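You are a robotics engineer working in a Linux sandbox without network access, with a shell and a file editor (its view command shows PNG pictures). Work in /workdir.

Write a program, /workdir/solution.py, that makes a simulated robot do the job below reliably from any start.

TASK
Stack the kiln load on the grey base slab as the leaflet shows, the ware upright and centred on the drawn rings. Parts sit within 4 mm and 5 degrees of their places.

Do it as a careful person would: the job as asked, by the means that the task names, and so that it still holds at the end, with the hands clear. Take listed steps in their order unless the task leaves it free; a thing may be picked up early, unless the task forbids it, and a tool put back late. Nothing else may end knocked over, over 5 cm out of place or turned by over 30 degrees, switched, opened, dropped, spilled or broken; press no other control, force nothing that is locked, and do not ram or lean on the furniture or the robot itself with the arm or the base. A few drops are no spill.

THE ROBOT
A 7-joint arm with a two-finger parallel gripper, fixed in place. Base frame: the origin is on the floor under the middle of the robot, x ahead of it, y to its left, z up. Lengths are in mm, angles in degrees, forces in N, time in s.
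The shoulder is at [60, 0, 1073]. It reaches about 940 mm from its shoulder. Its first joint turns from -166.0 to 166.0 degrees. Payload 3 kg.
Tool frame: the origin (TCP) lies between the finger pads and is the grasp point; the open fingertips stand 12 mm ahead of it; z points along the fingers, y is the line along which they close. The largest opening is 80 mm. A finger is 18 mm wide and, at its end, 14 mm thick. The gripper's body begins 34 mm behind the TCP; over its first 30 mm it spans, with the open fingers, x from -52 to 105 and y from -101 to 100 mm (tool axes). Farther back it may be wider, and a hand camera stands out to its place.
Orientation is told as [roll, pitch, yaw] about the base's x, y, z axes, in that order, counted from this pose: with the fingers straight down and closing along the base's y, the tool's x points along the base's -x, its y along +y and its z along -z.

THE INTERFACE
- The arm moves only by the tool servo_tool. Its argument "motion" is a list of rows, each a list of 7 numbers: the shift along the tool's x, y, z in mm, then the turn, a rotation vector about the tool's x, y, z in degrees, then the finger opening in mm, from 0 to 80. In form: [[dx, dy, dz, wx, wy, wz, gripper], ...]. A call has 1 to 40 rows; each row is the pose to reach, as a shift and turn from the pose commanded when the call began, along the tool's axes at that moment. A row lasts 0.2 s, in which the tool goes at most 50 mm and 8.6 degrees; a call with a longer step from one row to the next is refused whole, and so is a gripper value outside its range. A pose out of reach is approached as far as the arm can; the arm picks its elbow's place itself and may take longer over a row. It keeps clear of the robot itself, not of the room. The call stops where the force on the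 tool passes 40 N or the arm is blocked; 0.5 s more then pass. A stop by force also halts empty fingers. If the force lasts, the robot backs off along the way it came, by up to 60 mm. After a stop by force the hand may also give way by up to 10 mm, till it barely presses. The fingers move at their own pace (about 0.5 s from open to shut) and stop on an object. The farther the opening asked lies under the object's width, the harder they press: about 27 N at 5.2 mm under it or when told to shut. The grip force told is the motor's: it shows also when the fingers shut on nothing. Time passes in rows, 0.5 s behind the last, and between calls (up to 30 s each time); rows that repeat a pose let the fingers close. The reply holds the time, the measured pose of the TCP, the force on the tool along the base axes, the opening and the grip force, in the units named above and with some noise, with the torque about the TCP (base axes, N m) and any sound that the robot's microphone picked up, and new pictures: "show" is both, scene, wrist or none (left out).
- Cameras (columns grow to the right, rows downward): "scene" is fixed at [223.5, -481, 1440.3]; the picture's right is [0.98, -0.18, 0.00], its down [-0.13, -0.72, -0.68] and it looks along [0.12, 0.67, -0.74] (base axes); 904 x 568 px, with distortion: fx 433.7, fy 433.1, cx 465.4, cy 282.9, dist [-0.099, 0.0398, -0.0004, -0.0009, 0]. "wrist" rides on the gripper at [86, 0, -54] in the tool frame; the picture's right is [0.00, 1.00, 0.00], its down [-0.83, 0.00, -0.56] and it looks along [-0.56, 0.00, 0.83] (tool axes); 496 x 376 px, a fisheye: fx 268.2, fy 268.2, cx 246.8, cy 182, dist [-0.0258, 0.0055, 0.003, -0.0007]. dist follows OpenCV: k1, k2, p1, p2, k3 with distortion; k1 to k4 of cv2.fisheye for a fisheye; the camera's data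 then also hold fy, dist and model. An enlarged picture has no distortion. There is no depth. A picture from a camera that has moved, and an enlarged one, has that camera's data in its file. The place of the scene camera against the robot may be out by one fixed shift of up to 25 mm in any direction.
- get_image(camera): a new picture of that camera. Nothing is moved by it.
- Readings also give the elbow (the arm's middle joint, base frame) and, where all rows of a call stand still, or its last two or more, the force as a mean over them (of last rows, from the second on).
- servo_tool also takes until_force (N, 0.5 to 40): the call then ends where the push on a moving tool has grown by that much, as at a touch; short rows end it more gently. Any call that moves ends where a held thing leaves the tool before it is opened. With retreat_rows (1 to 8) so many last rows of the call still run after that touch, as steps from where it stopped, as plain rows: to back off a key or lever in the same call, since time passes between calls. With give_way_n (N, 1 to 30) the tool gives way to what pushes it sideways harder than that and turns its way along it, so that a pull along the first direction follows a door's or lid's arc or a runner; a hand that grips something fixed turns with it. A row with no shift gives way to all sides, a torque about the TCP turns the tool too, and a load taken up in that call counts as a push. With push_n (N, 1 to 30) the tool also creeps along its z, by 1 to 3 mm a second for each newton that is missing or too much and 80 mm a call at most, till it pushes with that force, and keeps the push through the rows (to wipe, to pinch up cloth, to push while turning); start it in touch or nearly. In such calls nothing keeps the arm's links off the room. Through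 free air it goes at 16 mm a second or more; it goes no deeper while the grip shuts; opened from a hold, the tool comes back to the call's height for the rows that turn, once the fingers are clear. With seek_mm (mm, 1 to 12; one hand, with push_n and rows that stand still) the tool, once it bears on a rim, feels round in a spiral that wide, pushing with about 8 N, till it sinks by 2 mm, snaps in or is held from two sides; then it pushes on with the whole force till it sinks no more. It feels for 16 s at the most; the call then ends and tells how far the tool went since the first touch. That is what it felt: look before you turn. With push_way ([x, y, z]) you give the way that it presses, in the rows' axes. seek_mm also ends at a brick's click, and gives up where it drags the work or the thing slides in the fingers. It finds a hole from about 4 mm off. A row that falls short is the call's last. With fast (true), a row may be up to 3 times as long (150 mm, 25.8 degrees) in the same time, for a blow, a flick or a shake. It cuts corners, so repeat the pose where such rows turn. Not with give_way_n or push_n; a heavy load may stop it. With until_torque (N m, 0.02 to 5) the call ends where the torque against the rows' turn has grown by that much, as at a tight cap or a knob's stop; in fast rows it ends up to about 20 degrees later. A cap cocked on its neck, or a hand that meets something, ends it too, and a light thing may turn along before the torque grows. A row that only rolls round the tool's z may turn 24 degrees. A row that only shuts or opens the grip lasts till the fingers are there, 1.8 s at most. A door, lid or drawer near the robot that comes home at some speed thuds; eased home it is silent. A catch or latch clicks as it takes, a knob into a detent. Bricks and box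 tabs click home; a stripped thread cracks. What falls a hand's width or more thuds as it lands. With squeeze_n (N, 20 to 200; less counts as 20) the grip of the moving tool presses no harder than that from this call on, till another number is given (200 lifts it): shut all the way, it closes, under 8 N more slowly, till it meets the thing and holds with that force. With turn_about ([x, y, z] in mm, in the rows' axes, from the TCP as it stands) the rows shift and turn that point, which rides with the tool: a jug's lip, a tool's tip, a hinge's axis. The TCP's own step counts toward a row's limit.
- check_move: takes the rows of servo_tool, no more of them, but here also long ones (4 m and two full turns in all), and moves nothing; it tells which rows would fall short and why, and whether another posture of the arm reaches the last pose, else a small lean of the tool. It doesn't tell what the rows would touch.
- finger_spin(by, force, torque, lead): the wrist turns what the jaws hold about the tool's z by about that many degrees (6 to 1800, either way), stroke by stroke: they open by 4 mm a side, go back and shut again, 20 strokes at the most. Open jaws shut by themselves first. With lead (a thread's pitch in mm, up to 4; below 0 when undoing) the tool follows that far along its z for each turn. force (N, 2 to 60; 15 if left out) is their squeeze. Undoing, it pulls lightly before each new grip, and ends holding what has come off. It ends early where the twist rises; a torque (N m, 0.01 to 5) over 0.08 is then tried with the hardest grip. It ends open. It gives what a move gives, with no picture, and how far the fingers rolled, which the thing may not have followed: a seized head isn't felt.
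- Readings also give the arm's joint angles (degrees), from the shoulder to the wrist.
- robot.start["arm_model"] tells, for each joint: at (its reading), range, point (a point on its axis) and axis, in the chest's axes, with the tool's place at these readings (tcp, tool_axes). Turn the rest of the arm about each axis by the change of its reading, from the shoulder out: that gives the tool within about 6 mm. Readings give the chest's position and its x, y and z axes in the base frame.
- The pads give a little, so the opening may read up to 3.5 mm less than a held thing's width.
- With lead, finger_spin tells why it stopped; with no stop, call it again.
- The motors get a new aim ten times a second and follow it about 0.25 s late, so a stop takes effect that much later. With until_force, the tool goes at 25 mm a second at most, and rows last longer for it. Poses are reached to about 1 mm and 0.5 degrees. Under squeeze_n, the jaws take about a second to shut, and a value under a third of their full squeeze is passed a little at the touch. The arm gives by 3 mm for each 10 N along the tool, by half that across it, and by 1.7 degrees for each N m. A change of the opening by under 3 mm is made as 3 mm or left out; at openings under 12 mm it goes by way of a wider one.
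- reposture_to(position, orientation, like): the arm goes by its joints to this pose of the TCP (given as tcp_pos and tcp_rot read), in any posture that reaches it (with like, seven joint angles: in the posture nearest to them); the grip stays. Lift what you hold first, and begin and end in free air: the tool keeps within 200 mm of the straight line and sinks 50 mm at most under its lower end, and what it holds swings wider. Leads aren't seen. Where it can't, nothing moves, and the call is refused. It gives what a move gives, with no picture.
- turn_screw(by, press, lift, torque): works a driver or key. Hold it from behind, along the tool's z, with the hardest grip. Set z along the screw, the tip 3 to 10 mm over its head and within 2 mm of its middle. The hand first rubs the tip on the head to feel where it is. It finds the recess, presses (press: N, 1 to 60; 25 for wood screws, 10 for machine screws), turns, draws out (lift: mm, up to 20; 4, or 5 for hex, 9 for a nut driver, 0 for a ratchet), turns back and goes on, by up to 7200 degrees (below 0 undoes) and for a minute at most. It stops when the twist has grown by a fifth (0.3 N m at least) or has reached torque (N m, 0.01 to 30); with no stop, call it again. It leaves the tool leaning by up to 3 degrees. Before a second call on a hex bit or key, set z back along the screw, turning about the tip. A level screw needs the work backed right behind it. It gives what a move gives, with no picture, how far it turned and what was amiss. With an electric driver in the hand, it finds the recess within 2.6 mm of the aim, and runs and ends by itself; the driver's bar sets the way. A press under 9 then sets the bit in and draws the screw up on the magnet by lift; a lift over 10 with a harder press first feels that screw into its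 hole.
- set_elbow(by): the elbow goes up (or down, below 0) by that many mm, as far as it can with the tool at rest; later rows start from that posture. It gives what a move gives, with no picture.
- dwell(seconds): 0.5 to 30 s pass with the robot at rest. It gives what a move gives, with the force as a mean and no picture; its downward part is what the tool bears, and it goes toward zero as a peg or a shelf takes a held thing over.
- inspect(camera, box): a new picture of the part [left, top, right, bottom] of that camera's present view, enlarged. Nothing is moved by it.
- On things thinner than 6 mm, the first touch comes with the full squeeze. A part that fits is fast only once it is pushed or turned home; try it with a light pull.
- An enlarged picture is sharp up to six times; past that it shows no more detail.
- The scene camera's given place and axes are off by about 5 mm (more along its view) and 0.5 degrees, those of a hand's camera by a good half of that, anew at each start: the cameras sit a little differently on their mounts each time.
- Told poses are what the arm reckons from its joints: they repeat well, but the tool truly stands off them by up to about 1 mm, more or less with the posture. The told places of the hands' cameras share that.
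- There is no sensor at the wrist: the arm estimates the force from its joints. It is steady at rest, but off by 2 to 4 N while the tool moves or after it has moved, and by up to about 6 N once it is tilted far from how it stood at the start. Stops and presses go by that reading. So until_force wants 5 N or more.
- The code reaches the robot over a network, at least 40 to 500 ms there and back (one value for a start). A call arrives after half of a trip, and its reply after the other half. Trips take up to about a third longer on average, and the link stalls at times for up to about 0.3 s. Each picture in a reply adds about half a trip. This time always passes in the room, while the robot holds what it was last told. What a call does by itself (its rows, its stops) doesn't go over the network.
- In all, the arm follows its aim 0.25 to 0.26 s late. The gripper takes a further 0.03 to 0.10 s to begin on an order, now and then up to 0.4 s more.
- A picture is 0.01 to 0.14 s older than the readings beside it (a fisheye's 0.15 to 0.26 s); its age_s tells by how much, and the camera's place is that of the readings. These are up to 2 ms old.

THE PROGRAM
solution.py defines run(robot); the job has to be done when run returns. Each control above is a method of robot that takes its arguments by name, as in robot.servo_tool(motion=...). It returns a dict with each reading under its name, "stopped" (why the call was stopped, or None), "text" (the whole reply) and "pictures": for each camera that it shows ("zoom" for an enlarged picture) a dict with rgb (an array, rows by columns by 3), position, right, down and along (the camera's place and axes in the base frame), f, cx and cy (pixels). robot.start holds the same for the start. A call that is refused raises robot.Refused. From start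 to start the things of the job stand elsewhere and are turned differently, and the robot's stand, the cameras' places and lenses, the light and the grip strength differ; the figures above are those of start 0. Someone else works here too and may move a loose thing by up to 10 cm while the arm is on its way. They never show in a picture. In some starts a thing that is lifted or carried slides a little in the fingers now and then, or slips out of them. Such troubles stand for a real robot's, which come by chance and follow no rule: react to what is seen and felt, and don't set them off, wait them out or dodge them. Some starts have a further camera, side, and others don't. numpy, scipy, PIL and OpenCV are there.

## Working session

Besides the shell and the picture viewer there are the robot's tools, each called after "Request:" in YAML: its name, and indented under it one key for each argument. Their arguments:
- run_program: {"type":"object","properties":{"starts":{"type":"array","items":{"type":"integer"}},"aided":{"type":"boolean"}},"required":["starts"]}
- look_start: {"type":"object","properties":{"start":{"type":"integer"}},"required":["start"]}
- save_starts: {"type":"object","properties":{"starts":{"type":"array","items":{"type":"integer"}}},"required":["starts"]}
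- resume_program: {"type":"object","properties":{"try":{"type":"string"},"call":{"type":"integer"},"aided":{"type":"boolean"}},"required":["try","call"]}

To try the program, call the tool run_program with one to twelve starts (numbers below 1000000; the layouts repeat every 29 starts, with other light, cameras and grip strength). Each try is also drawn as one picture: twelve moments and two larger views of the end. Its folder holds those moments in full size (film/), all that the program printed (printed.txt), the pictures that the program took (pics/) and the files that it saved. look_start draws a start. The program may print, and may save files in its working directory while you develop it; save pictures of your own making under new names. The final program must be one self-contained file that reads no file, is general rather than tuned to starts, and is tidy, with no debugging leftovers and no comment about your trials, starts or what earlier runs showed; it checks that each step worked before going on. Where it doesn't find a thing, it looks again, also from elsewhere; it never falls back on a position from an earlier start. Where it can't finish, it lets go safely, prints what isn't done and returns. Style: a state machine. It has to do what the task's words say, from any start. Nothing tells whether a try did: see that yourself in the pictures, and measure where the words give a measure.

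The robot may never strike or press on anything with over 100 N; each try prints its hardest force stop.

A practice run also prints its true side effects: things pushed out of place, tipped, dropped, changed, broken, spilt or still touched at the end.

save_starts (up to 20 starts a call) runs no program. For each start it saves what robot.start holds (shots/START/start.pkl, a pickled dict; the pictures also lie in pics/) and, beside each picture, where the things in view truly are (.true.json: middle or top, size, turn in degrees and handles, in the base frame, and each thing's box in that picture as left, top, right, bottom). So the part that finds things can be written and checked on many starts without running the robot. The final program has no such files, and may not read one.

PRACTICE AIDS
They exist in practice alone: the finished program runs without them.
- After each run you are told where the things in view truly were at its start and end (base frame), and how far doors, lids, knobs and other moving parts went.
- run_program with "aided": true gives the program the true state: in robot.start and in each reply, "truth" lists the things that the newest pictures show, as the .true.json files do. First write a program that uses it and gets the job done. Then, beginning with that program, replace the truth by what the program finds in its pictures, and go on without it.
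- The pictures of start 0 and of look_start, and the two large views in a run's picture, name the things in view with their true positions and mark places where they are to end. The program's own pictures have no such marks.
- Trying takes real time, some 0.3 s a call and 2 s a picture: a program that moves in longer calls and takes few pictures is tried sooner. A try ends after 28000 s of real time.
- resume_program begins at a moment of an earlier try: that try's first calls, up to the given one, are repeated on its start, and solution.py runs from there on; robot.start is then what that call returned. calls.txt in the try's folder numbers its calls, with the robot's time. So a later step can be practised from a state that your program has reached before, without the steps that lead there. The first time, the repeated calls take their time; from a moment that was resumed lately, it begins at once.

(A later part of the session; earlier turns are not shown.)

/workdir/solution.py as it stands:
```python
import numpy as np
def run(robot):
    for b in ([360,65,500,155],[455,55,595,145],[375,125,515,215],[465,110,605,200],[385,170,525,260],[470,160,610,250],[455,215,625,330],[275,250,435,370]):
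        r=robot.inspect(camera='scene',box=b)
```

Request:
run_program:
  starts: [23]
  aided: true

```text
start 23: the program ran to its end; ended at 2 s after 8 calls; force stops 0; side effects: none; picture: runs/004_start23/film.png
truly, at the start (base frame, mm): short kiln prop middle [543.0, 369.0, 777.0], turned -165.0 degrees; short kiln prop middle [504.0, 214.0, 777.0], turned 147.0 degrees; short kiln prop middle [576.0, 585.0, 777.0], turned 26.0 degrees; slotted kiln shelf middle [700.0, 495.0, 763.0], turned -90.0 degrees; tall kiln prop middle [520.0, 57.0, 789.0], turned -15.0 degrees; tall kiln prop middle [518.0, -123.0, 789.0], turned -150.0 degrees; tall kiln prop middle [663.0, 25.0, 789.0], turned -93.0 degrees; slotted kiln shelf middle [700.0, -135.0, 763.0], turned -90.0 degrees; unfired pinch pot middle [499.0, 460.0, 759.0], turned 2.0 degrees; unfired pinch pot middle [489.0, 590.0, 760.0], turned -8.0 degrees; unfired pinch pot middle [705.0, 349.0, 759.0], turned -38.0 degrees; drip saucer middle [452.0, 365.0, 745.0], turned -9.0 degrees; unfired beaker middle [483.0, -178.0, 771.0], turned 0.0 degrees; drip saucer middle [554.0, 136.0, 748.0], turned -89.0 degrees; unfired beaker middle [740.0, 20.0, 771.0], turned -90.0 degrees; cone pack middle [556.0, -44.0, 767.0], turned 10.0 degrees
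truly, at the end (base frame, mm): short kiln prop middle [543.0, 369.0, 777.0], turned -165.0 degrees; short kiln prop middle [504.0, 214.0, 777.0], turned 147.0 degrees; short kiln prop middle [576.0, 585.0, 777.0], turned 26.0 degrees; slotted kiln shelf middle [700.0, 495.0, 763.0], turned -90.0 degrees; tall kiln prop middle [520.0, 57.0, 789.0], turned -15.0 degrees; tall kiln prop middle [518.0, -123.0, 789.0], turned -150.0 degrees; tall kiln prop middle [663.0, 25.0, 789.0], turned -93.0 degrees; slotted kiln shelf middle [700.0, -135.0, 763.0], turned -90.0 degrees; unfired pinch pot middle [499.0, 460.0, 759.0], turned 2.0 degrees; unfired pinch pot middle [489.0, 590.0, 760.0], turned -8.0 degrees; unfired pinch pot middle [705.0, 349.0, 759.0], turned -38.0 degrees; drip saucer middle [452.0, 365.0, 745.0], turned -9.0 degrees; unfired beaker middle [483.0, -178.0, 771.0], turned 0.0 degrees; drip saucer middle [554.0, 136.0, 748.0], turned -89.0 degrees; unfired beaker middle [740.0, 20.0, 771.0], turned -90.0 degrees; cone pack middle [556.0, -44.0, 767.0], turned 10.0 degrees
```

```bash
cd /workdir; python3 - <<'E'
import cv2,numpy as np
ims=[cv2.imread(f'runs/004_start23/pics/00{i}_zoom.png') for i in range(1,9)]
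print([i.shape for i in ims])
ims=[cv2.resize(i,(904,570)) for i in ims]
cv2.imwrite('dev/a.jpg',np.vstack([np.hstack(ims[0:2]),np.hstack(ims[2:4])]),[1,92])
cv2.imwrite('dev/b.jpg',np.vstack([np.hstack(ims[4:6]),np.hstack(ims[6:8])]),[1,92])
E
```

```text
[(571, 904, 3), (571, 904, 3), (571, 904, 3), (571, 904, 3), (571, 904, 3), (571, 904, 3), (571, 904, 3), (571, 904, 3)]
```

View /workdir/dev/a.jpg

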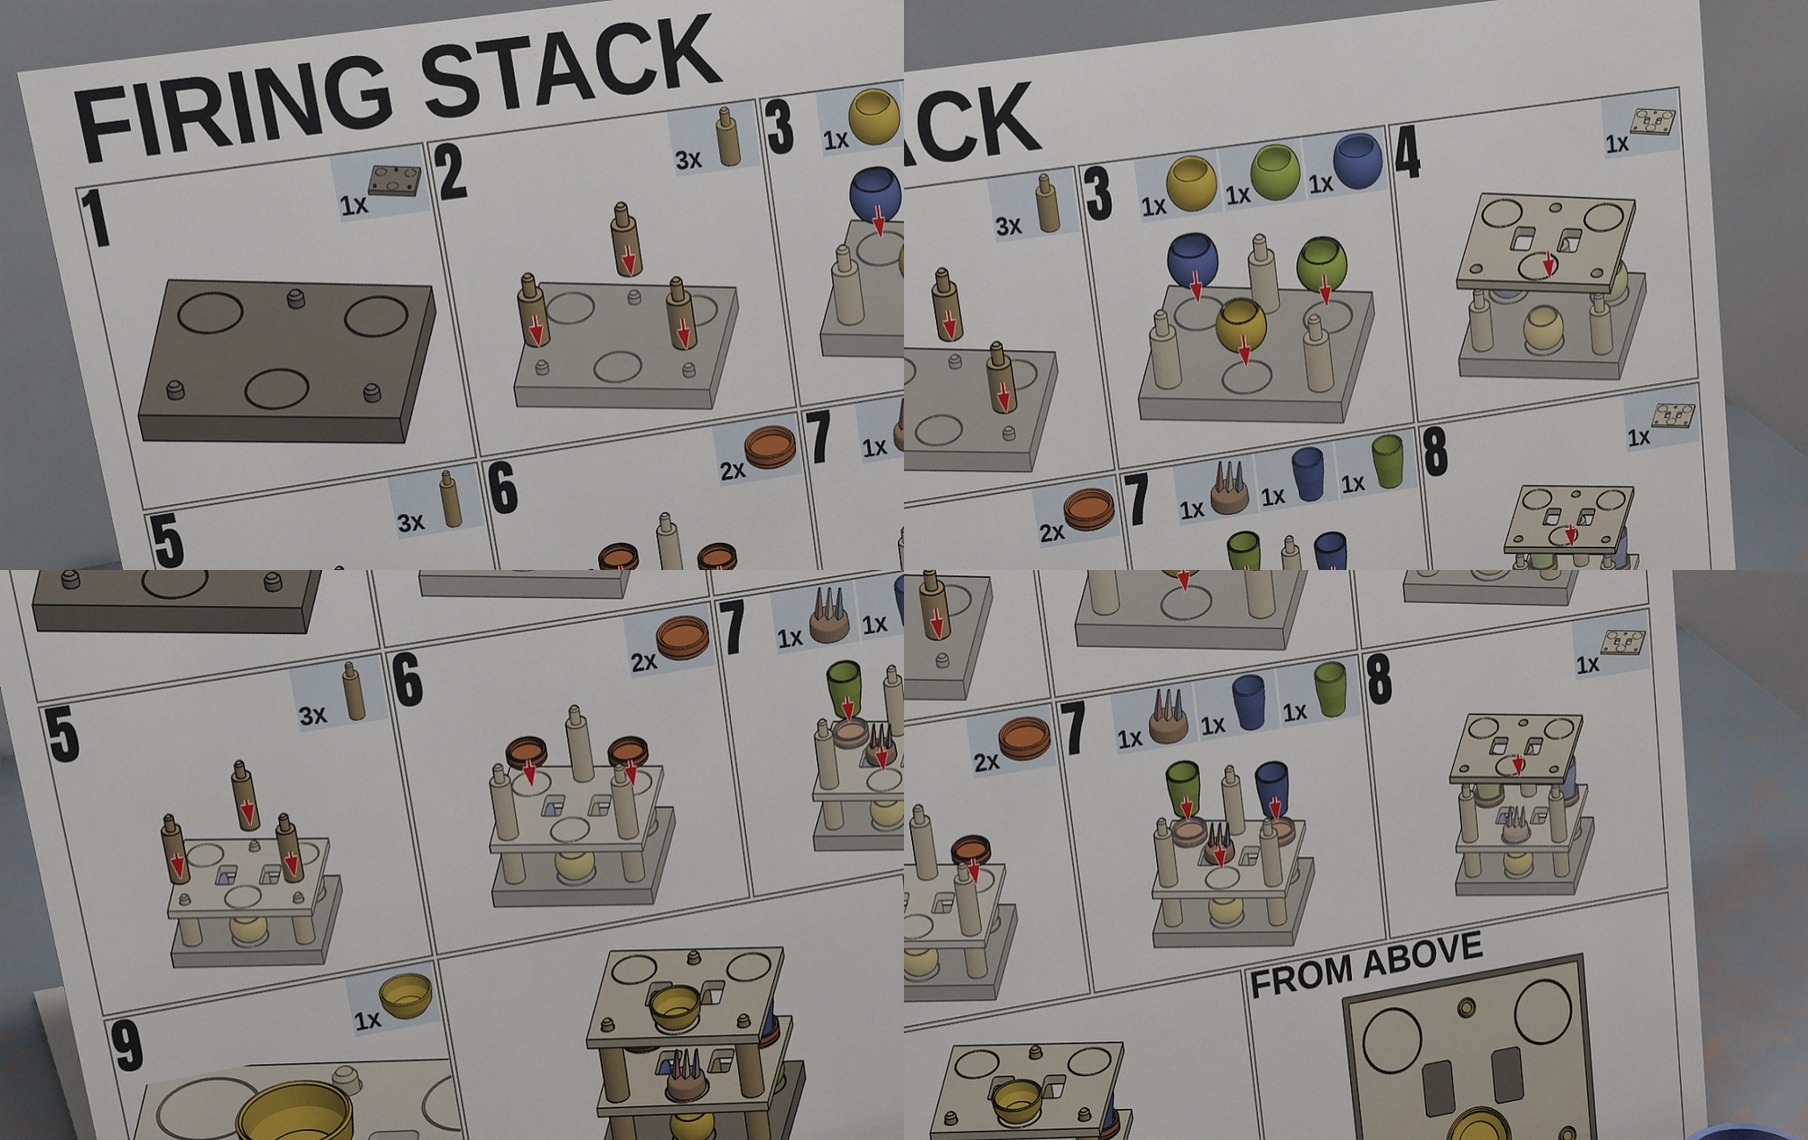

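View /workdir/dev/b.jpg

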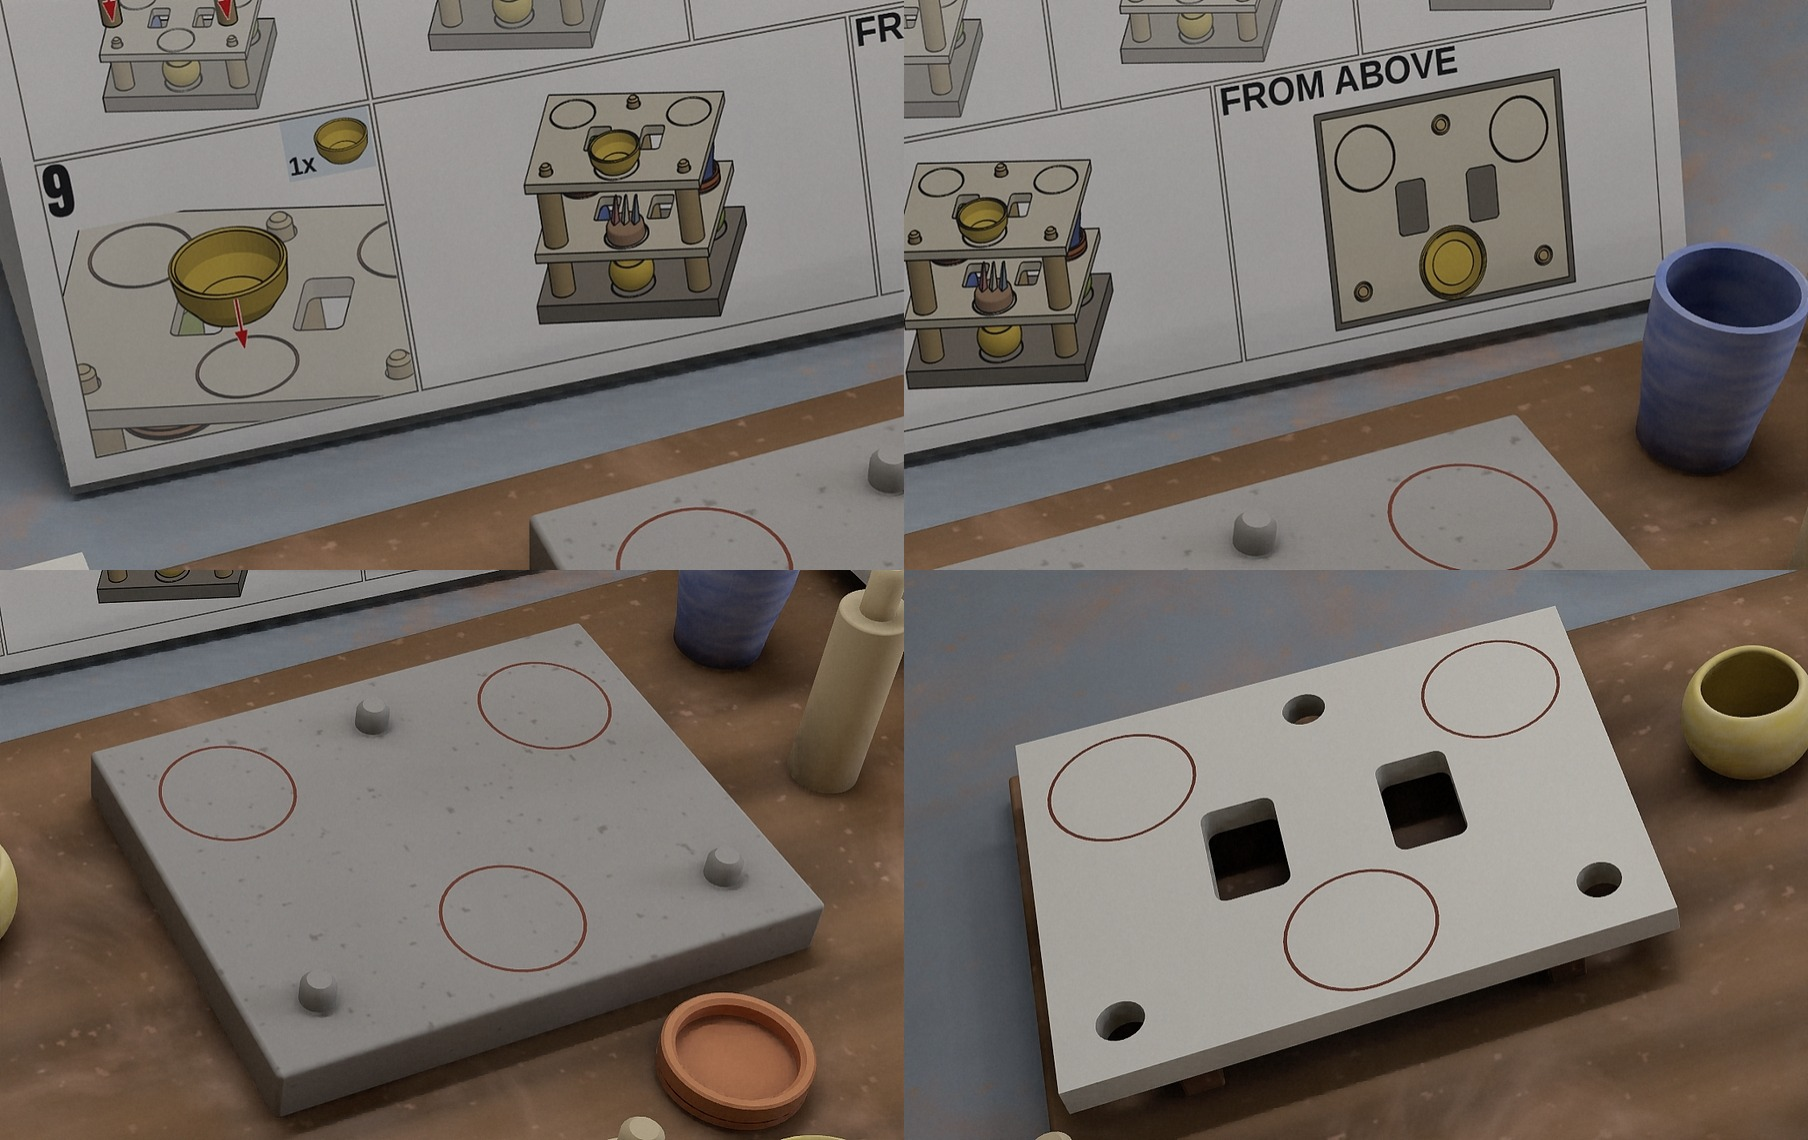

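View /workdir/runs/004_start23/film.png

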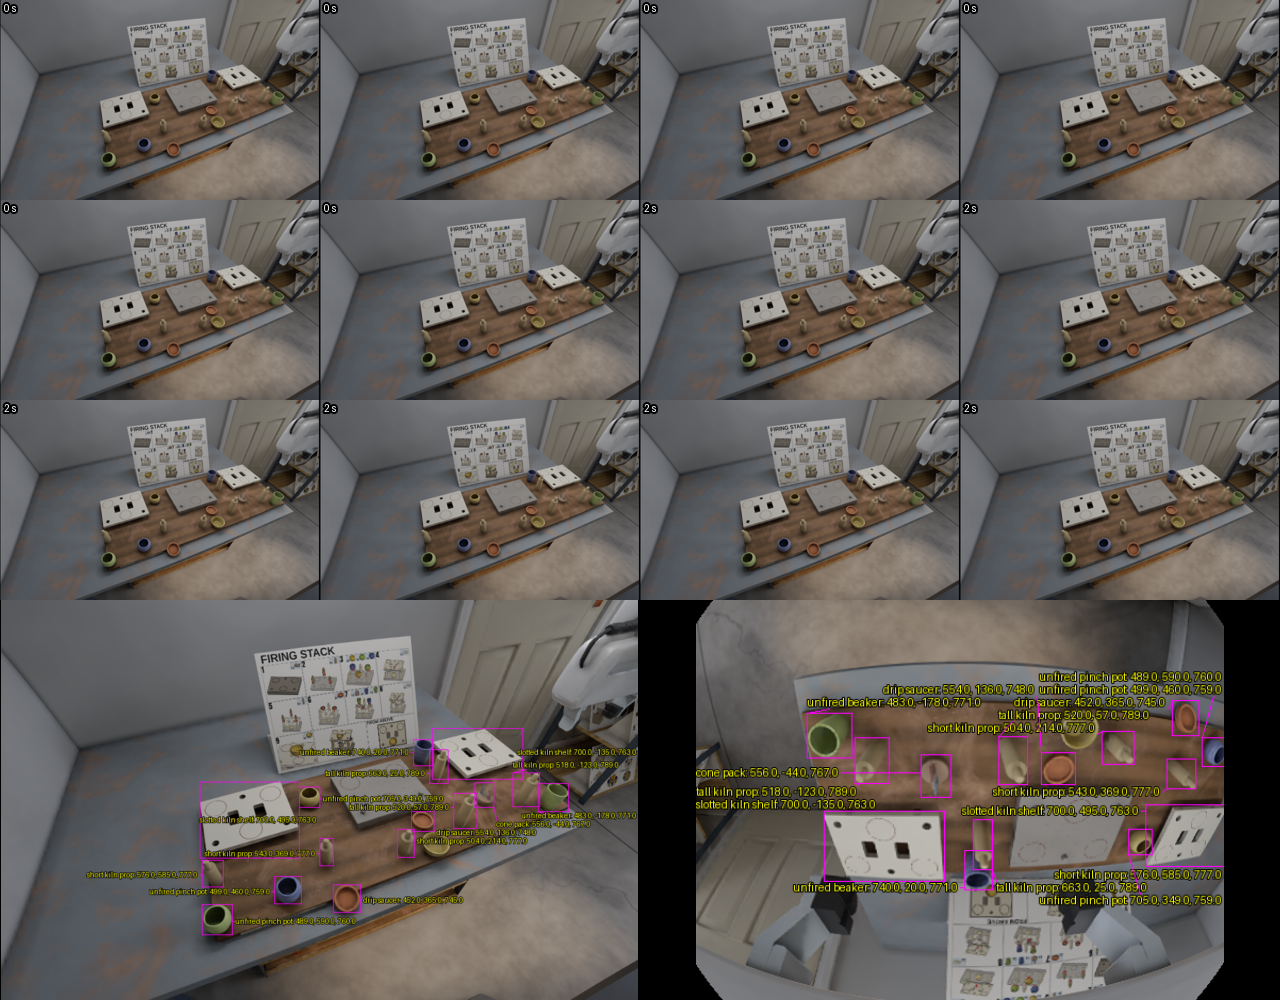

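```bash
cd /workdir; cat > dev/lib0.py <<'E'
import numpy as np, pickle, cv2
from scipy.spatial.transform import Rotation as Rot
R0=np.diag([-1.,1,-1])
def pose(r): return np.array(r['tcp_pos'],float), Rot.from_euler('xyz',r['tcp_rot'],degrees=True).as_matrix()@R0
def Rz(a): return Rot.from_euler('z',a,degrees=True).as_matrix()
def Ry(a): return Rot.from_euler('y',a,degrees=True).as_matrix()
def Rx(a): return Rot.from_euler('x',a,degrees=True).as_matrix()
def project(c,P):
    P=np.atleast_2d(P)-np.array(c['position']); x=P@np.array(c['right']);y=P@np.array(c['down']);z=P@np.array(c['along'])
    m=c.get('model'); fy=c.get('fy',c['f'])
    if m=='fisheye':
        r=np.hypot(x,y)+1e-9; t=np.arctan2(r,z); k=c['dist']; td=t*(1+k[0]*t**2+k[1]*t**4+k[2]*t**6+k[3]*t**8); a=x/r*td;b=y/r*td
    else:
        a=x/z;b=y/z
        if m=='radial':
            k1,k2,p1,p2,k3=c['dist']; r2=a*a+b*b; s=1+k1*r2+k2*r2**2+k3*r2**3
            a,b=a*s+2*p1*a*b+p2*(r2+2*a*a), b*s+p1*(r2+2*b*b)+2*p2*a*b
    return np.stack([a*c['f']+c['cx'],b*fy+c['cy']],-1)
class Arm:
    def __init__(s,robot):
        s.robot=robot; s.r=robot.start; s.p,s.R=pose(s.r); s.g=80; s.log=[]
    def move(s,p,R,g=None,step=40,rstep=7,hold=1,**kw):
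        if g is not None: s.g=g
        d=s.R.T@(np.array(p)-s.p); w=Rot.from_matrix(s.R.T@R).as_rotvec(degrees=True)
        n=int(max(1,np.ceil(np.linalg.norm(d)/step),np.ceil(np.linalg.norm(w)/rstep)))
        rows=[[*map(float,d*k/n),*map(float,w*k/n),float(s.g)] for k in range(1,n+1)]
        rows+=[rows[-1]]*hold
        s.r=s.robot.servo_tool(motion=rows,**kw)
        pm,Rm=pose(s.r)
        e=pm-p; er=Rot.from_matrix(Rm@R.T).as_rotvec(degrees=True)
        print('t',s.r['t'],'to',np.round(p),'err',e.round(1),er.round(2),'q',s.r['joint angles'],'F',s.r['wrist_force'],s.r['stopped'])
        if s.r['stopped'] or np.linalg.norm(e)>3: s.p,s.R=pm,Rm; print(s.r['text'][:300])
        else: s.p,s.R=np.array(p,float),R
        return s.r
    def keep(s,r,tag):
        for k,c in r['pictures'].items():
            s.log.append(dict(tag=tag,cam=k,pic=c,pose=pose(s.r),q=s.r['joint angles'],truth=r.get('truth')))
    def save(s): pickle.dump(s.log,open('log.pkl','wb'))
E
cat dev/lib0.py > solution.py; cat >> solution.py <<'E'
def run(robot):
    a=Arm(robot); sc=robot.start['pictures']['scene']
    print(sc['position'],robot.start['tcp_pos'])
    C=np.array(sc['position'])
    p=np.array([520,260,1080.])
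    v=p-C; v/=np.linalg.norm(v)
    h=np.cross([0,0,1],v); h/=np.linalg.norm(h); u=np.cross(v,h)
    def shot(tag):
        uv=project(sc,a.p-a.R[:,2]*70)[0]
        r=robot.inspect(camera='scene',box=[int(max(0,uv[0]-170)),int(max(0,uv[1]-107)),int(uv[0]+170),int(uv[1]+107)]); a.keep(r,tag)
    base=np.stack([-v,h,-u],1)
    print(np.linalg.det(base))
    a.move(p,R0)
    for k,ang in enumerate([0,-90,-180]):
        a.move(p,base@Rz(ang)); shot(f'h{ang}')
        if ang==-180:
            a.move(p,base@Rz(ang),g=30,hold=4); shot('g30')
    print(robot.check_move(motion=[[0,0,50,0,0,0,80],[-500,0,50,0,0,0,80]]))
    r=robot.get_image(camera='wrist'); a.keep(r,'w'); print(r['text'],r.keys())
    a.save()
E
```

```text
(no output)
```

Request:
run_program:
  starts: [23]

```text
start 23: the program ran to its end; ended at 15 s after 11 calls; force stops 0; side effects: none; picture: runs/005_start23/film.png
truly, at the start (base frame, mm): short kiln prop middle [543.0, 369.0, 777.0], turned -165.0 degrees; short kiln prop middle [504.0, 214.0, 777.0], turned 147.0 degrees; short kiln prop middle [576.0, 585.0, 777.0], turned 26.0 degrees; slotted kiln shelf middle [700.0, 495.0, 763.0], turned -90.0 degrees; tall kiln prop middle [520.0, 57.0, 789.0], turned -15.0 degrees; tall kiln prop middle [518.0, -123.0, 789.0], turned -150.0 degrees; tall kiln prop middle [663.0, 25.0, 789.0], turned -93.0 degrees; slotted kiln shelf middle [700.0, -135.0, 763.0], turned -90.0 degrees; unfired pinch pot middle [499.0, 460.0, 759.0], turned 2.0 degrees; unfired pinch pot middle [489.0, 590.0, 760.0], turned -8.0 degrees; unfired pinch pot middle [705.0, 349.0, 759.0], turned -38.0 degrees; drip saucer middle [452.0, 365.0, 745.0], turned -9.0 degrees; unfired beaker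 middle [483.0, -178.0, 771.0], turned 0.0 degrees; drip saucer middle [554.0, 136.0, 748.0], turned -89.0 degrees; unfired beaker middle [740.0, 20.0, 771.0], turned -90.0 degrees; cone pack middle [556.0, -44.0, 767.0], turned 10.0 degrees
truly, at the end (base frame, mm): short kiln prop middle [543.0, 369.0, 777.0], turned -165.0 degrees; short kiln prop middle [504.0, 214.0, 777.0], turned 147.0 degrees; short kiln prop middle [576.0, 585.0, 777.0], turned 26.0 degrees; slotted kiln shelf middle [700.0, 495.0, 763.0], turned -90.0 degrees; tall kiln prop middle [520.0, 57.0, 789.0], turned -15.0 degrees; tall kiln prop middle [518.0, -123.0, 789.0], turned -150.0 degrees; tall kiln prop middle [663.0, 25.0, 789.0], turned -93.0 degrees; slotted kiln shelf middle [700.0, -135.0, 763.0], turned -90.0 degrees; unfired pinch pot middle [499.0, 460.0, 759.0], turned 2.0 degrees; unfired pinch pot middle [489.0, 590.0, 760.0], turned -8.0 degrees; unfired pinch pot middle [705.0, 349.0, 759.0], turned -38.0 degrees; drip saucer middle [452.0, 365.0, 745.0], turned -9.0 degrees; unfired beaker middle [483.0, -178.0, 771.0], turned 0.0 degrees; drip saucer middle [554.0, 136.0, 748.0], turned -89.0 degrees; unfired beaker middle [740.0, 20.0, 771.0], turned -90.0 degrees; cone pack middle [556.0, -44.0, 767.0], turned 10.0 degrees
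[ 238.1  492.9 1280.4] [444.8, -10.8, 1050.2]
0.9999999999999997
t 2.4 to [ 520.  260. 1080.] err [-0.2  0.2 -0.1] [-0.1  0.1  0.1] q [10.6, -3.8, 18.5, 121.4, 1.3, 62.2, 28.4] F [1.0, 0.0, 1.5] None
t 4.7 to [ 520.  260. 1080.] err [0.  0.  0.3] [ 0.18 -0.05 -0.03] q [6.6, 4.4, 14.5, 111.8, 24.3, 79.6, 53.0] F [1.0, -0.4, 2.7] None
t 8.4 to [ 520.  260. 1080.] err [ 0.  -0.6  0.1] [-0.16 -0.03  0.06] q [4.5, 4.5, 16.8, 111.8, 23.8, 79.7, -36.7] F [0.3, 1.0, 3.3] None
t 12.2 to [ 520.  260. 1080.] err [ 0.1 -0.7  0.1] [ 0.18  0.08 -0.09] q [2.1, 4.6, 19.0, 111.8, 24.0, 79.7, -126.7] F [0.5, 0.9, 1.5] None
t 14.3 to [ 520.  260. 1080.] err [ 0.1 -0.7  0.1] [ 0.11  0.14 -0.14] q [2.2, 4.6, 19.0, 111.8, 24.0, 79.7, -126.6] F [0.4, 1.0, 1.4] None
{'stopped': None, 'text': 'every row is in reach', 'every row is in reach': '', 'pictures': {}}
taken dict_keys(['stopped', 'text', 'taken', 'pictures'])
```

```bash
cd /workdir; ls runs/005_start23; python3 - <<'E'
import sys; sys.path.insert(0,'dev')
from lib0 import *
L=pickle.load(open('runs/005_start23/log.pkl','rb'))
outs=[]
for e in L[:4]:
    c=e['pic'];p,R=e['pose']
    # rectify on the plane through the TCP facing the camera
    v=p-c['position']; v/=np.linalg.norm(v)
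    k=np.argmax(abs(R.T@v)); ax=1-k
    U,V=np.meshgrid(np.arange(-140,140,1/3),np.arange(-230,30,1/3))
    P=p+U[...,None]*R[:,ax]+V[...,None]*R[:,2]
    uv=project(c,P.reshape(-1,3)).reshape(*U.shape,2).astype('f')
    im=cv2.remap(c['rgb'][:,:,::-1],uv[...,0],uv[...,1],1)
    for t in range(-140,140,20):
        cv2.line(im,((t+140)*3,0),((t+140)*3,780),(0,0,255) if t==0 else (0,160,160),1); cv2.putText(im,str(t),((t+140)*3+2,12),0,.4,(0,0,255))
    for t in range(-220,30,20):
        cv2.line(im,(0,(t+230)*3),(840,(t+230)*3),(0,0,255) if t==0 else (0,160,160),1); cv2.putText(im,str(t),(0,(t+230)*3-2),0,.4,(0,0,255))
    print(e['tag'],ax,R.T@(c['position']-p)); outs.append(im)
cv2.imwrite('dev/a.jpg',np.vstack([np.hstack(outs[:2]),np.hstack(outs[2:])]),[1,90])
E
```

```text
calls.txt
film
film.png
log.pkl
pics
printed.txt
solution.py
h0 1 [4.16832355e+02 3.98082477e-01 8.12204631e-01]
h-90 0 [ -0.51429934 417.26403899  -0.63817254]
h-180 1 [-4.17385171e+02 -2.35507291e-01  1.61658441e+00]
g30 1 [-4.17385047e+02  4.00788480e-01  1.61610240e+00]
```

View /workdir/dev/a.jpg

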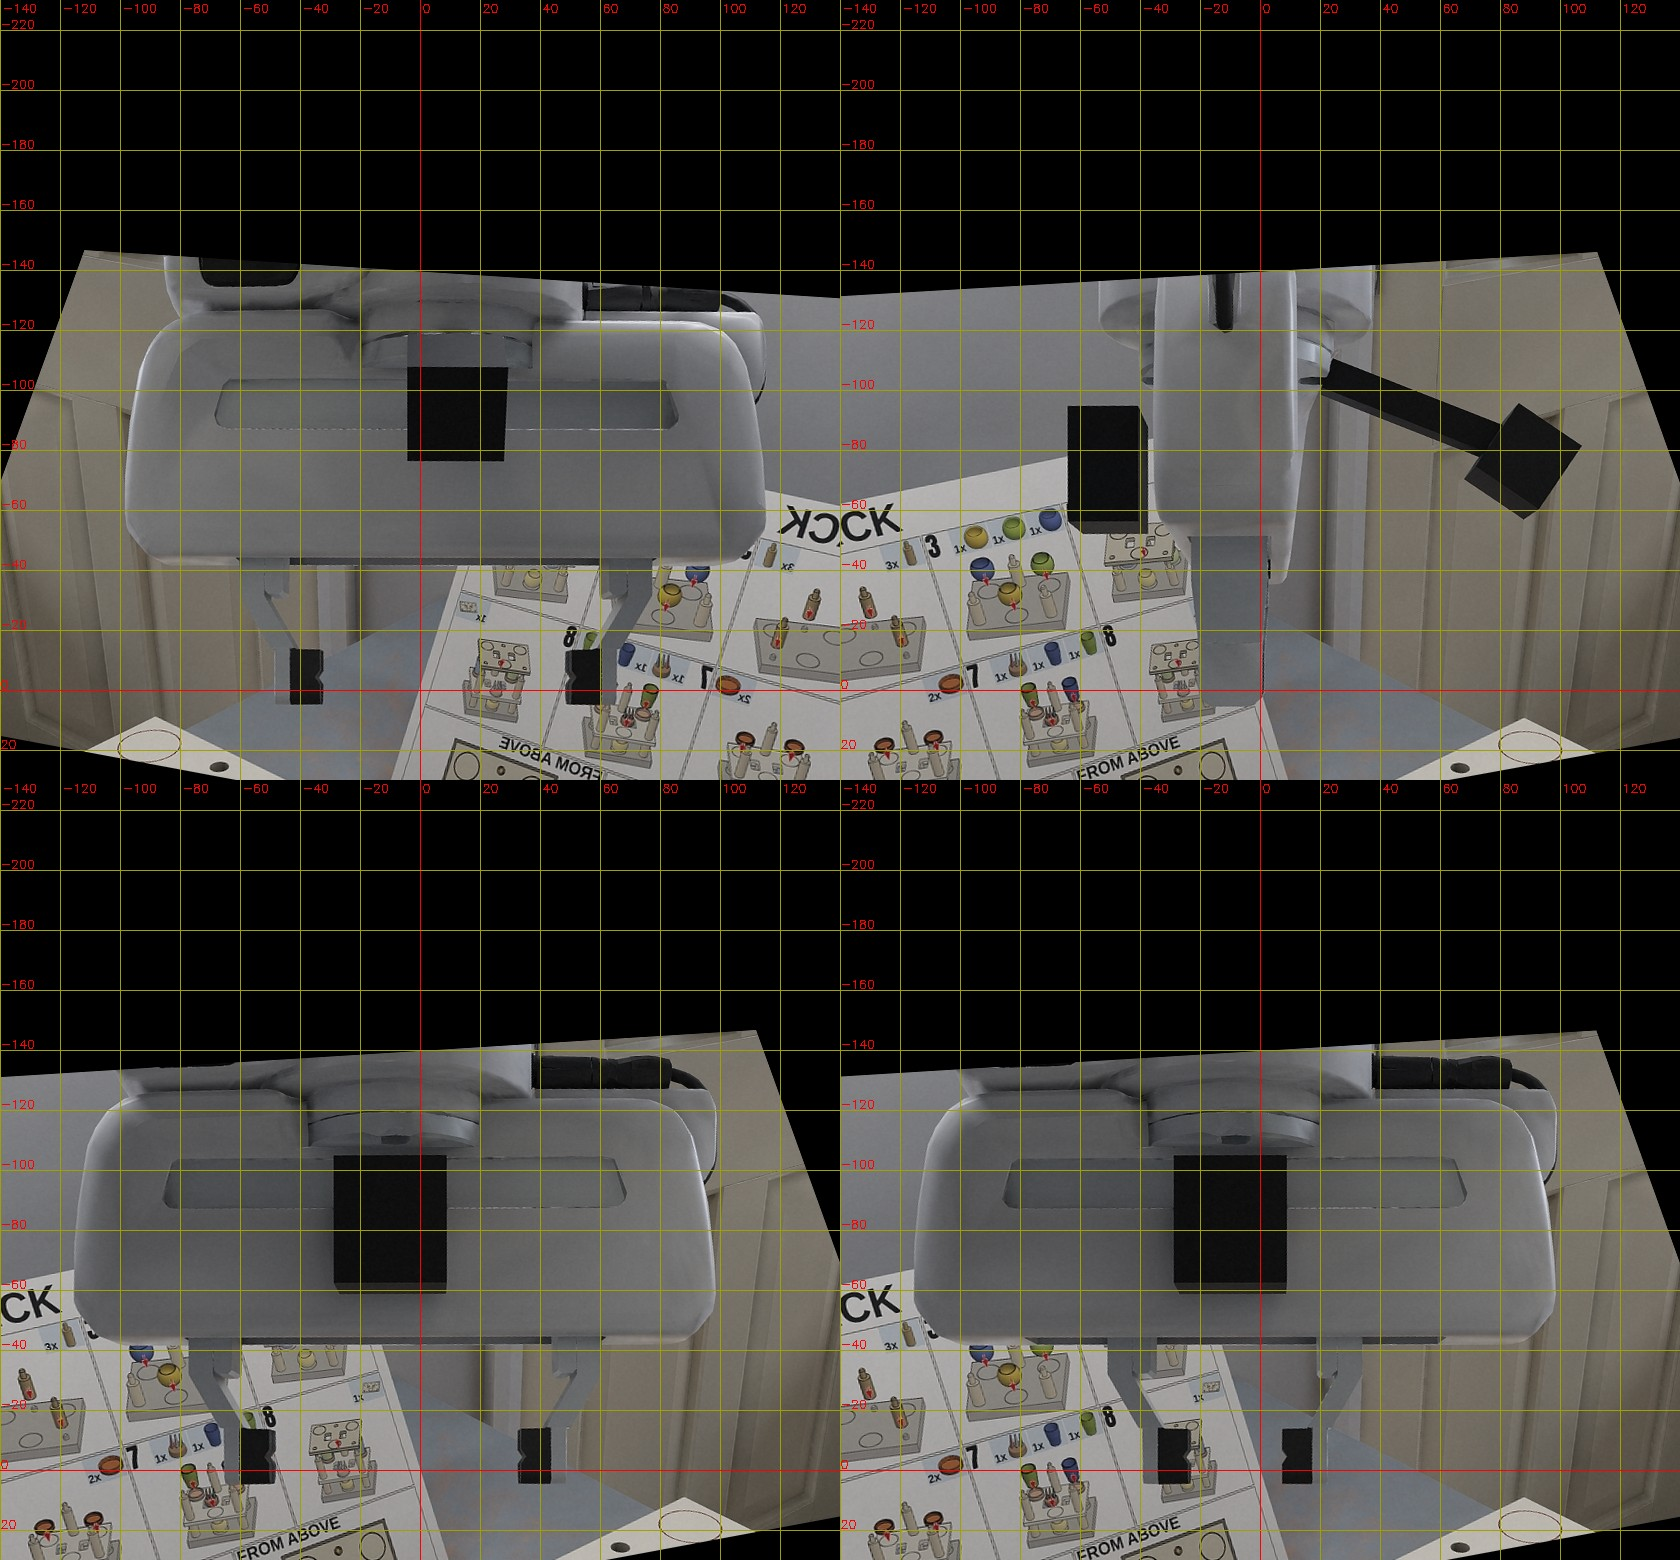

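```bash
cd /workdir; cat >> dev/lib0.py <<'E'
CAM=np.array([86,0,-54.]); AL=np.array([-.5628,0,.8266])
def view(a,T,yaw,lean,d,size,tag,off=0,full=False):
    R=Rz(yaw)@Ry(lean)@R0
    p=np.array(T)-R@(CAM+Ry(off)@AL*d)
    if min(a.p[2],p[2])<880 and np.linalg.norm(p[:2]-a.p[:2])>20 or 1:
        if a.p[2]<900: a.move([*a.p[:2],900],a.R,hold=0)
        a.move([*p[:2],max(p[2],900)],R)
    if p[2]<900: a.move(p,R)
    c=dict(a.robot.start['pictures']['wrist']); pm,Rm=pose(a.r)
    c.update(position=pm+Rm@CAM,right=Rm[:,1],down=Rm@[-.8266,0,-.5628],along=Rm@AL)
    uv=project(c,np.array(T,float))[0]; h=size/2/d*268
    if full: a.keep(a.robot.get_image(camera='wrist'),tag)
    a.keep(a.robot.inspect(camera='wrist',box=[float(uv[0]-h),float(uv[1]-h),float(uv[0]+h),float(uv[1]+h)]),tag)
E
cat dev/lib0.py > solution.py; cat >> solution.py <<'E'
def run(robot):
    a=Arm(robot)
    for yaw,lean,d in [(0,0,330),(0,34,260),(-80,10,300),(-40,0,260),(60,20,300),(100,0,330),(150,10,300),(190,25,280)]:
        view(a,[700,180,762],yaw,lean,d,250,'slab',full=True)
    for yaw,lean,d in [(0,0,300),(-80,20,300),(90,20,300),(180,10,280)]:
        view(a,[700,-135,769],yaw,lean,d,250,'shelf')
    for tag,T,s in [('tall',[520,57,789],120),('cone',[556,-44,767],80),('saucer',[554,136,748],80),('short',[543,369,777],100),('pot',[499,460,759],80),('bowl',[480,175,755],110),('beaker',[483,-178,771],90)]:
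        for yaw,lean,d in [(0,34,190),(0,-25,290),(90,-5,230),(170,-20,280)]:
            view(a,T,yaw,lean,d,s,tag)
    a.save()
E
```

```text
(no output)
```

Request:
run_program:
  starts: [23]

```text
start 23: the program crashed; ended at 29 s after 26 calls; force stops 0; side effects: none; picture: runs/006_start23/film.png
truly, at the start (base frame, mm): short kiln prop middle [543.0, 369.0, 777.0], turned -165.0 degrees; short kiln prop middle [504.0, 214.0, 777.0], turned 147.0 degrees; short kiln prop middle [576.0, 585.0, 777.0], turned 26.0 degrees; slotted kiln shelf middle [700.0, 495.0, 763.0], turned -90.0 degrees; tall kiln prop middle [520.0, 57.0, 789.0], turned -15.0 degrees; tall kiln prop middle [518.0, -123.0, 789.0], turned -150.0 degrees; tall kiln prop middle [663.0, 25.0, 789.0], turned -93.0 degrees; slotted kiln shelf middle [700.0, -135.0, 763.0], turned -90.0 degrees; unfired pinch pot middle [499.0, 460.0, 759.0], turned 2.0 degrees; unfired pinch pot middle [489.0, 590.0, 760.0], turned -8.0 degrees; unfired pinch pot middle [705.0, 349.0, 759.0], turned -38.0 degrees; drip saucer middle [452.0, 365.0, 745.0], turned -9.0 degrees; unfired beaker middle [483.0, -178.0, 771.0], turned 0.0 degrees; drip saucer middle [554.0, 136.0, 748.0], turned -89.0 degrees; unfired beaker middle [740.0, 20.0, 771.0], turned -90.0 degrees; cone pack middle [556.0, -44.0, 767.0], turned 10.0 degrees
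truly, at the end (base frame, mm): short kiln prop middle [543.0, 369.0, 777.0], turned -165.0 degrees; short kiln prop middle [504.0, 214.0, 777.0], turned 147.0 degrees; short kiln prop middle [576.0, 585.0, 777.0], turned 26.0 degrees; slotted kiln shelf middle [700.0, 495.0, 763.0], turned -90.0 degrees; tall kiln prop middle [520.0, 57.0, 789.0], turned -15.0 degrees; tall kiln prop middle [518.0, -123.0, 789.0], turned -150.0 degrees; tall kiln prop middle [663.0, 25.0, 789.0], turned -93.0 degrees; slotted kiln shelf middle [700.0, -135.0, 763.0], turned -90.0 degrees; unfired pinch pot middle [499.0, 460.0, 759.0], turned 2.0 degrees; unfired pinch pot middle [489.0, 590.0, 760.0], turned -8.0 degrees; unfired pinch pot middle [705.0, 349.0, 759.0], turned -38.0 degrees; drip saucer middle [452.0, 365.0, 745.0], turned -9.0 degrees; unfired beaker middle [483.0, -178.0, 771.0], turned 0.0 degrees; drip saucer middle [554.0, 136.0, 748.0], turned -89.0 degrees; unfired beaker middle [740.0, 20.0, 771.0], turned -90.0 degrees; cone pack middle [556.0, -44.0, 767.0], turned 10.0 degrees
.3, 0.6, 0.9] None
t: 4.7
tcp_pos: [725.1, 178.7, 933.8]
tcp_rot: [-0.1, 30.6, 0.0]
wrist_force: [1.3, 0.6, 0.9]
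moment: [0.16, 0.03, -0.03]
finger_gap: 79.9
finger_force: 0.0
joint angles: [10.4, 68.5, 8.5, 27.7, -0.1, 113.8, 15.5]
elbow: [376.1, 70.0, 1113.0]
out of reach, approached as far as the arm can: row 5 (ro
t 8.6 to [692. 227. 967.] err [-0.3  0.3  0.9] [ 0.13 -0.18 -0.23] q [18.3, 26.3, -0.7, 98.0, 12.7, 54.7, 90.6] F [0.1, 0.2, 1.4] None
t 11.2 to [654. 219. 923.] err [-0.3  0.4  0.6] [-0.02  0.28  0.  ] q [18.7, 24.3, 1.7, 107.8, -0.9, 48.2, 60.9] F [-0.1, 1.1, 1.9] None
t 15.6 to [694. 170. 973.] err [-0.5  0.9  0.3] [ 0.09 -0.05  0.  ] q [9.7, 34.2, 11.9, 82.9, -19.5, 80.1, -33.3] F [0.5, 0.9, 3.1] None
t 18.6 to [717.  82. 981.] err [-0.1  0.2  0.6] [ 0.23 -0.16 -0.2 ] q [-10.3, 25.8, 20.1, 98.1, -10.0, 57.6, -86.6] F [-0.9, 1.0, 1.5] None
t 21.5 to [741. 156. 967.] err [0.  0.2 0.3] [0.1  0.17 0.1 ] q [-7.2, 31.1, 25.2, 95.1, -25.1, 51.7, -121.1] F [0.2, 0.7, 0.8] None
t 24.2 to [690. 178. 953.] err [-0.1  0.5  0.7] [ 0.21 -0.17 -0.22] q [-15.9, 21.9, 30.7, 119.7, -36.4, 19.1, -146.9] F [2.9, 1.6, 1.6] None
t 28.4 to [ 617. -135.  963.] err [ 44.6 194.7  -5.8] [  22.93    2.05 -102.76] q [-72.4, 86.9, 94.7, 119.4, -86.4, 72.6, -208.7] F [1.6, 1.1, 1.1] None
t: 28.4
tcp_pos: [661.8, 59.7, 957.2]
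tcp_rot: [11.2, 16.7, -102.3]
wrist_force: [1.6, 1.1, 1.1]
moment: [-0.27, 0.14, 0.05]
finger_gap: 79.9
finger_force: 0.1
joint angles: [-72.4, 86.9, 94.7, 119.4, -86.4, 72.6, -208.7]
elbow: [234.2, -276.0, 1097.0]
out of reach, approached as far as the arm can:
Traceback (most recent call last):
  File "solution.py", line 57, in run
    view(a,[700,-135,769],yaw,lean,d,250,'shelf')
    ~~~~^^^^^^^^^^^^^^^^^^^^^^^^^^^^^^^^^^^^^^^^^
  File "solution.py", line 51, in view
    a.keep(a.robot.inspect(camera='wrist',box=[float(uv[0]-h),float(uv[1]-h),float(uv[0]+h),float(uv[1]+h)]),tag)
           ~~~~~~~~~~~~~~~^^^^^^^^^^^^^^^^^^^^^^^^^^^^^^^^^^^^^^^^^^^^^^^^^^^^^^^^^^^^^^^^^^^^^^^^^^^^^^^^^^
Refused: 404.60275675196345 is not a number from 0 to 376
```

```bash
cd /workdir; cat >> dev/lib0.py <<'E'
DOWN=np.array([0,0,-1.])
def split(p,R):
    z=R[:,2]; ax=np.cross(DOWN,z); s=np.linalg.norm(ax)
    sw=ax/s*np.arctan2(s,z@DOWN) if s>1e-9 else np.zeros(3)
    T=Rot.from_rotvec(sw).as_matrix().T@R@R0
    tw=np.degrees(np.arctan2(T[1,0],T[0,0])); az=np.degrees(np.arctan2(p[1],p[0]-60))
    return sw,(tw-az+135)%360-135+az
def goto(a,p,R):
    s0,t0=split(a.p,a.R); s1,t1=split(p,R); n=int(np.ceil(abs(t1-t0)/120+.01)); p0=a.p.copy()
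    for k in range(1,n+1):
        f=k/n
        a.move(p0+(np.array(p)-p0)*f,Rot.from_rotvec(s0+(s1-s0)*f).as_matrix()@Rz(t0+(t1-t0)*f)@R0,hold=2 if k==n else 0)
def view(a,T,yaw,lean,d,size,tag,off=0,full=False):
    R=Rz(yaw)@Ry(lean)@R0
    p=np.array(T)-R@(CAM+Ry(off)@AL*d)
    if a.p[2]<900: a.move([*a.p[:2],900],a.R,hold=0)
    goto(a,[*p[:2],max(p[2],900)],R)
    if p[2]<900: a.move(p,R)
    c=dict(a.robot.start['pictures']['wrist']); pm,Rm=pose(a.r)
    c.update(position=pm+Rm@CAM,right=Rm[:,1],down=Rm@[-.8266,0,-.5628],along=Rm@AL)
    uv=project(c,np.array(T,float))[0]; h=size/2/d*268
    if full: a.keep(a.robot.get_image(camera='wrist'),tag)
    a.keep(a.robot.inspect(camera='wrist',box=np.clip([uv[0]-h,uv[1]-h,uv[0]+h,uv[1]+h],0,[496,376,496,376]).tolist()),tag)
    a.save()
E
sed -i "s/^        print('t',s.r\['t'\]/        if s.verbose: print('t',s.r['t']/; s/^class Arm:/class Arm:\n    verbose=False/; s/; print(s.r\['text'\]\[:300\])/; print('SHORT',np.round(p),e.round(1),s.r['stopped'],s.r['text'][290:500])/" dev/lib0.py
cat dev/lib0.py > solution.py; cat >> solution.py <<'E'
def run(robot):
    a=Arm(robot)
    for yaw,lean,d in [(0,0,330),(0,24,260),(-80,10,300),(-40,0,260),(60,20,300),(100,0,330),(150,10,300),(190,25,280)]:
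        view(a,[700,180,762],yaw,lean,d,250,'slab',full=True)
    for yaw,lean,d in [(170,10,280),(90,20,300),(0,0,300),(-80,20,300)]:
        view(a,[700,-135,769],yaw,lean,d,250,'shelf')
    for tag,T,s in [('tall',[520,57,789],120),('cone',[556,-44,767],80),('saucer',[554,136,748],80),('short',[543,369,777],100),('pot',[499,460,759],80),('bowl',[480,175,755],110),('beaker',[483,-178,771],90)]:
        for yaw,lean,d in [(0,30,190),(0,-25,290),(90,-5,230),(170,-20,280)]:
            view(a,T,yaw,lean,d,s,tag)
    a.save()
E
```

```text
(no output)
```

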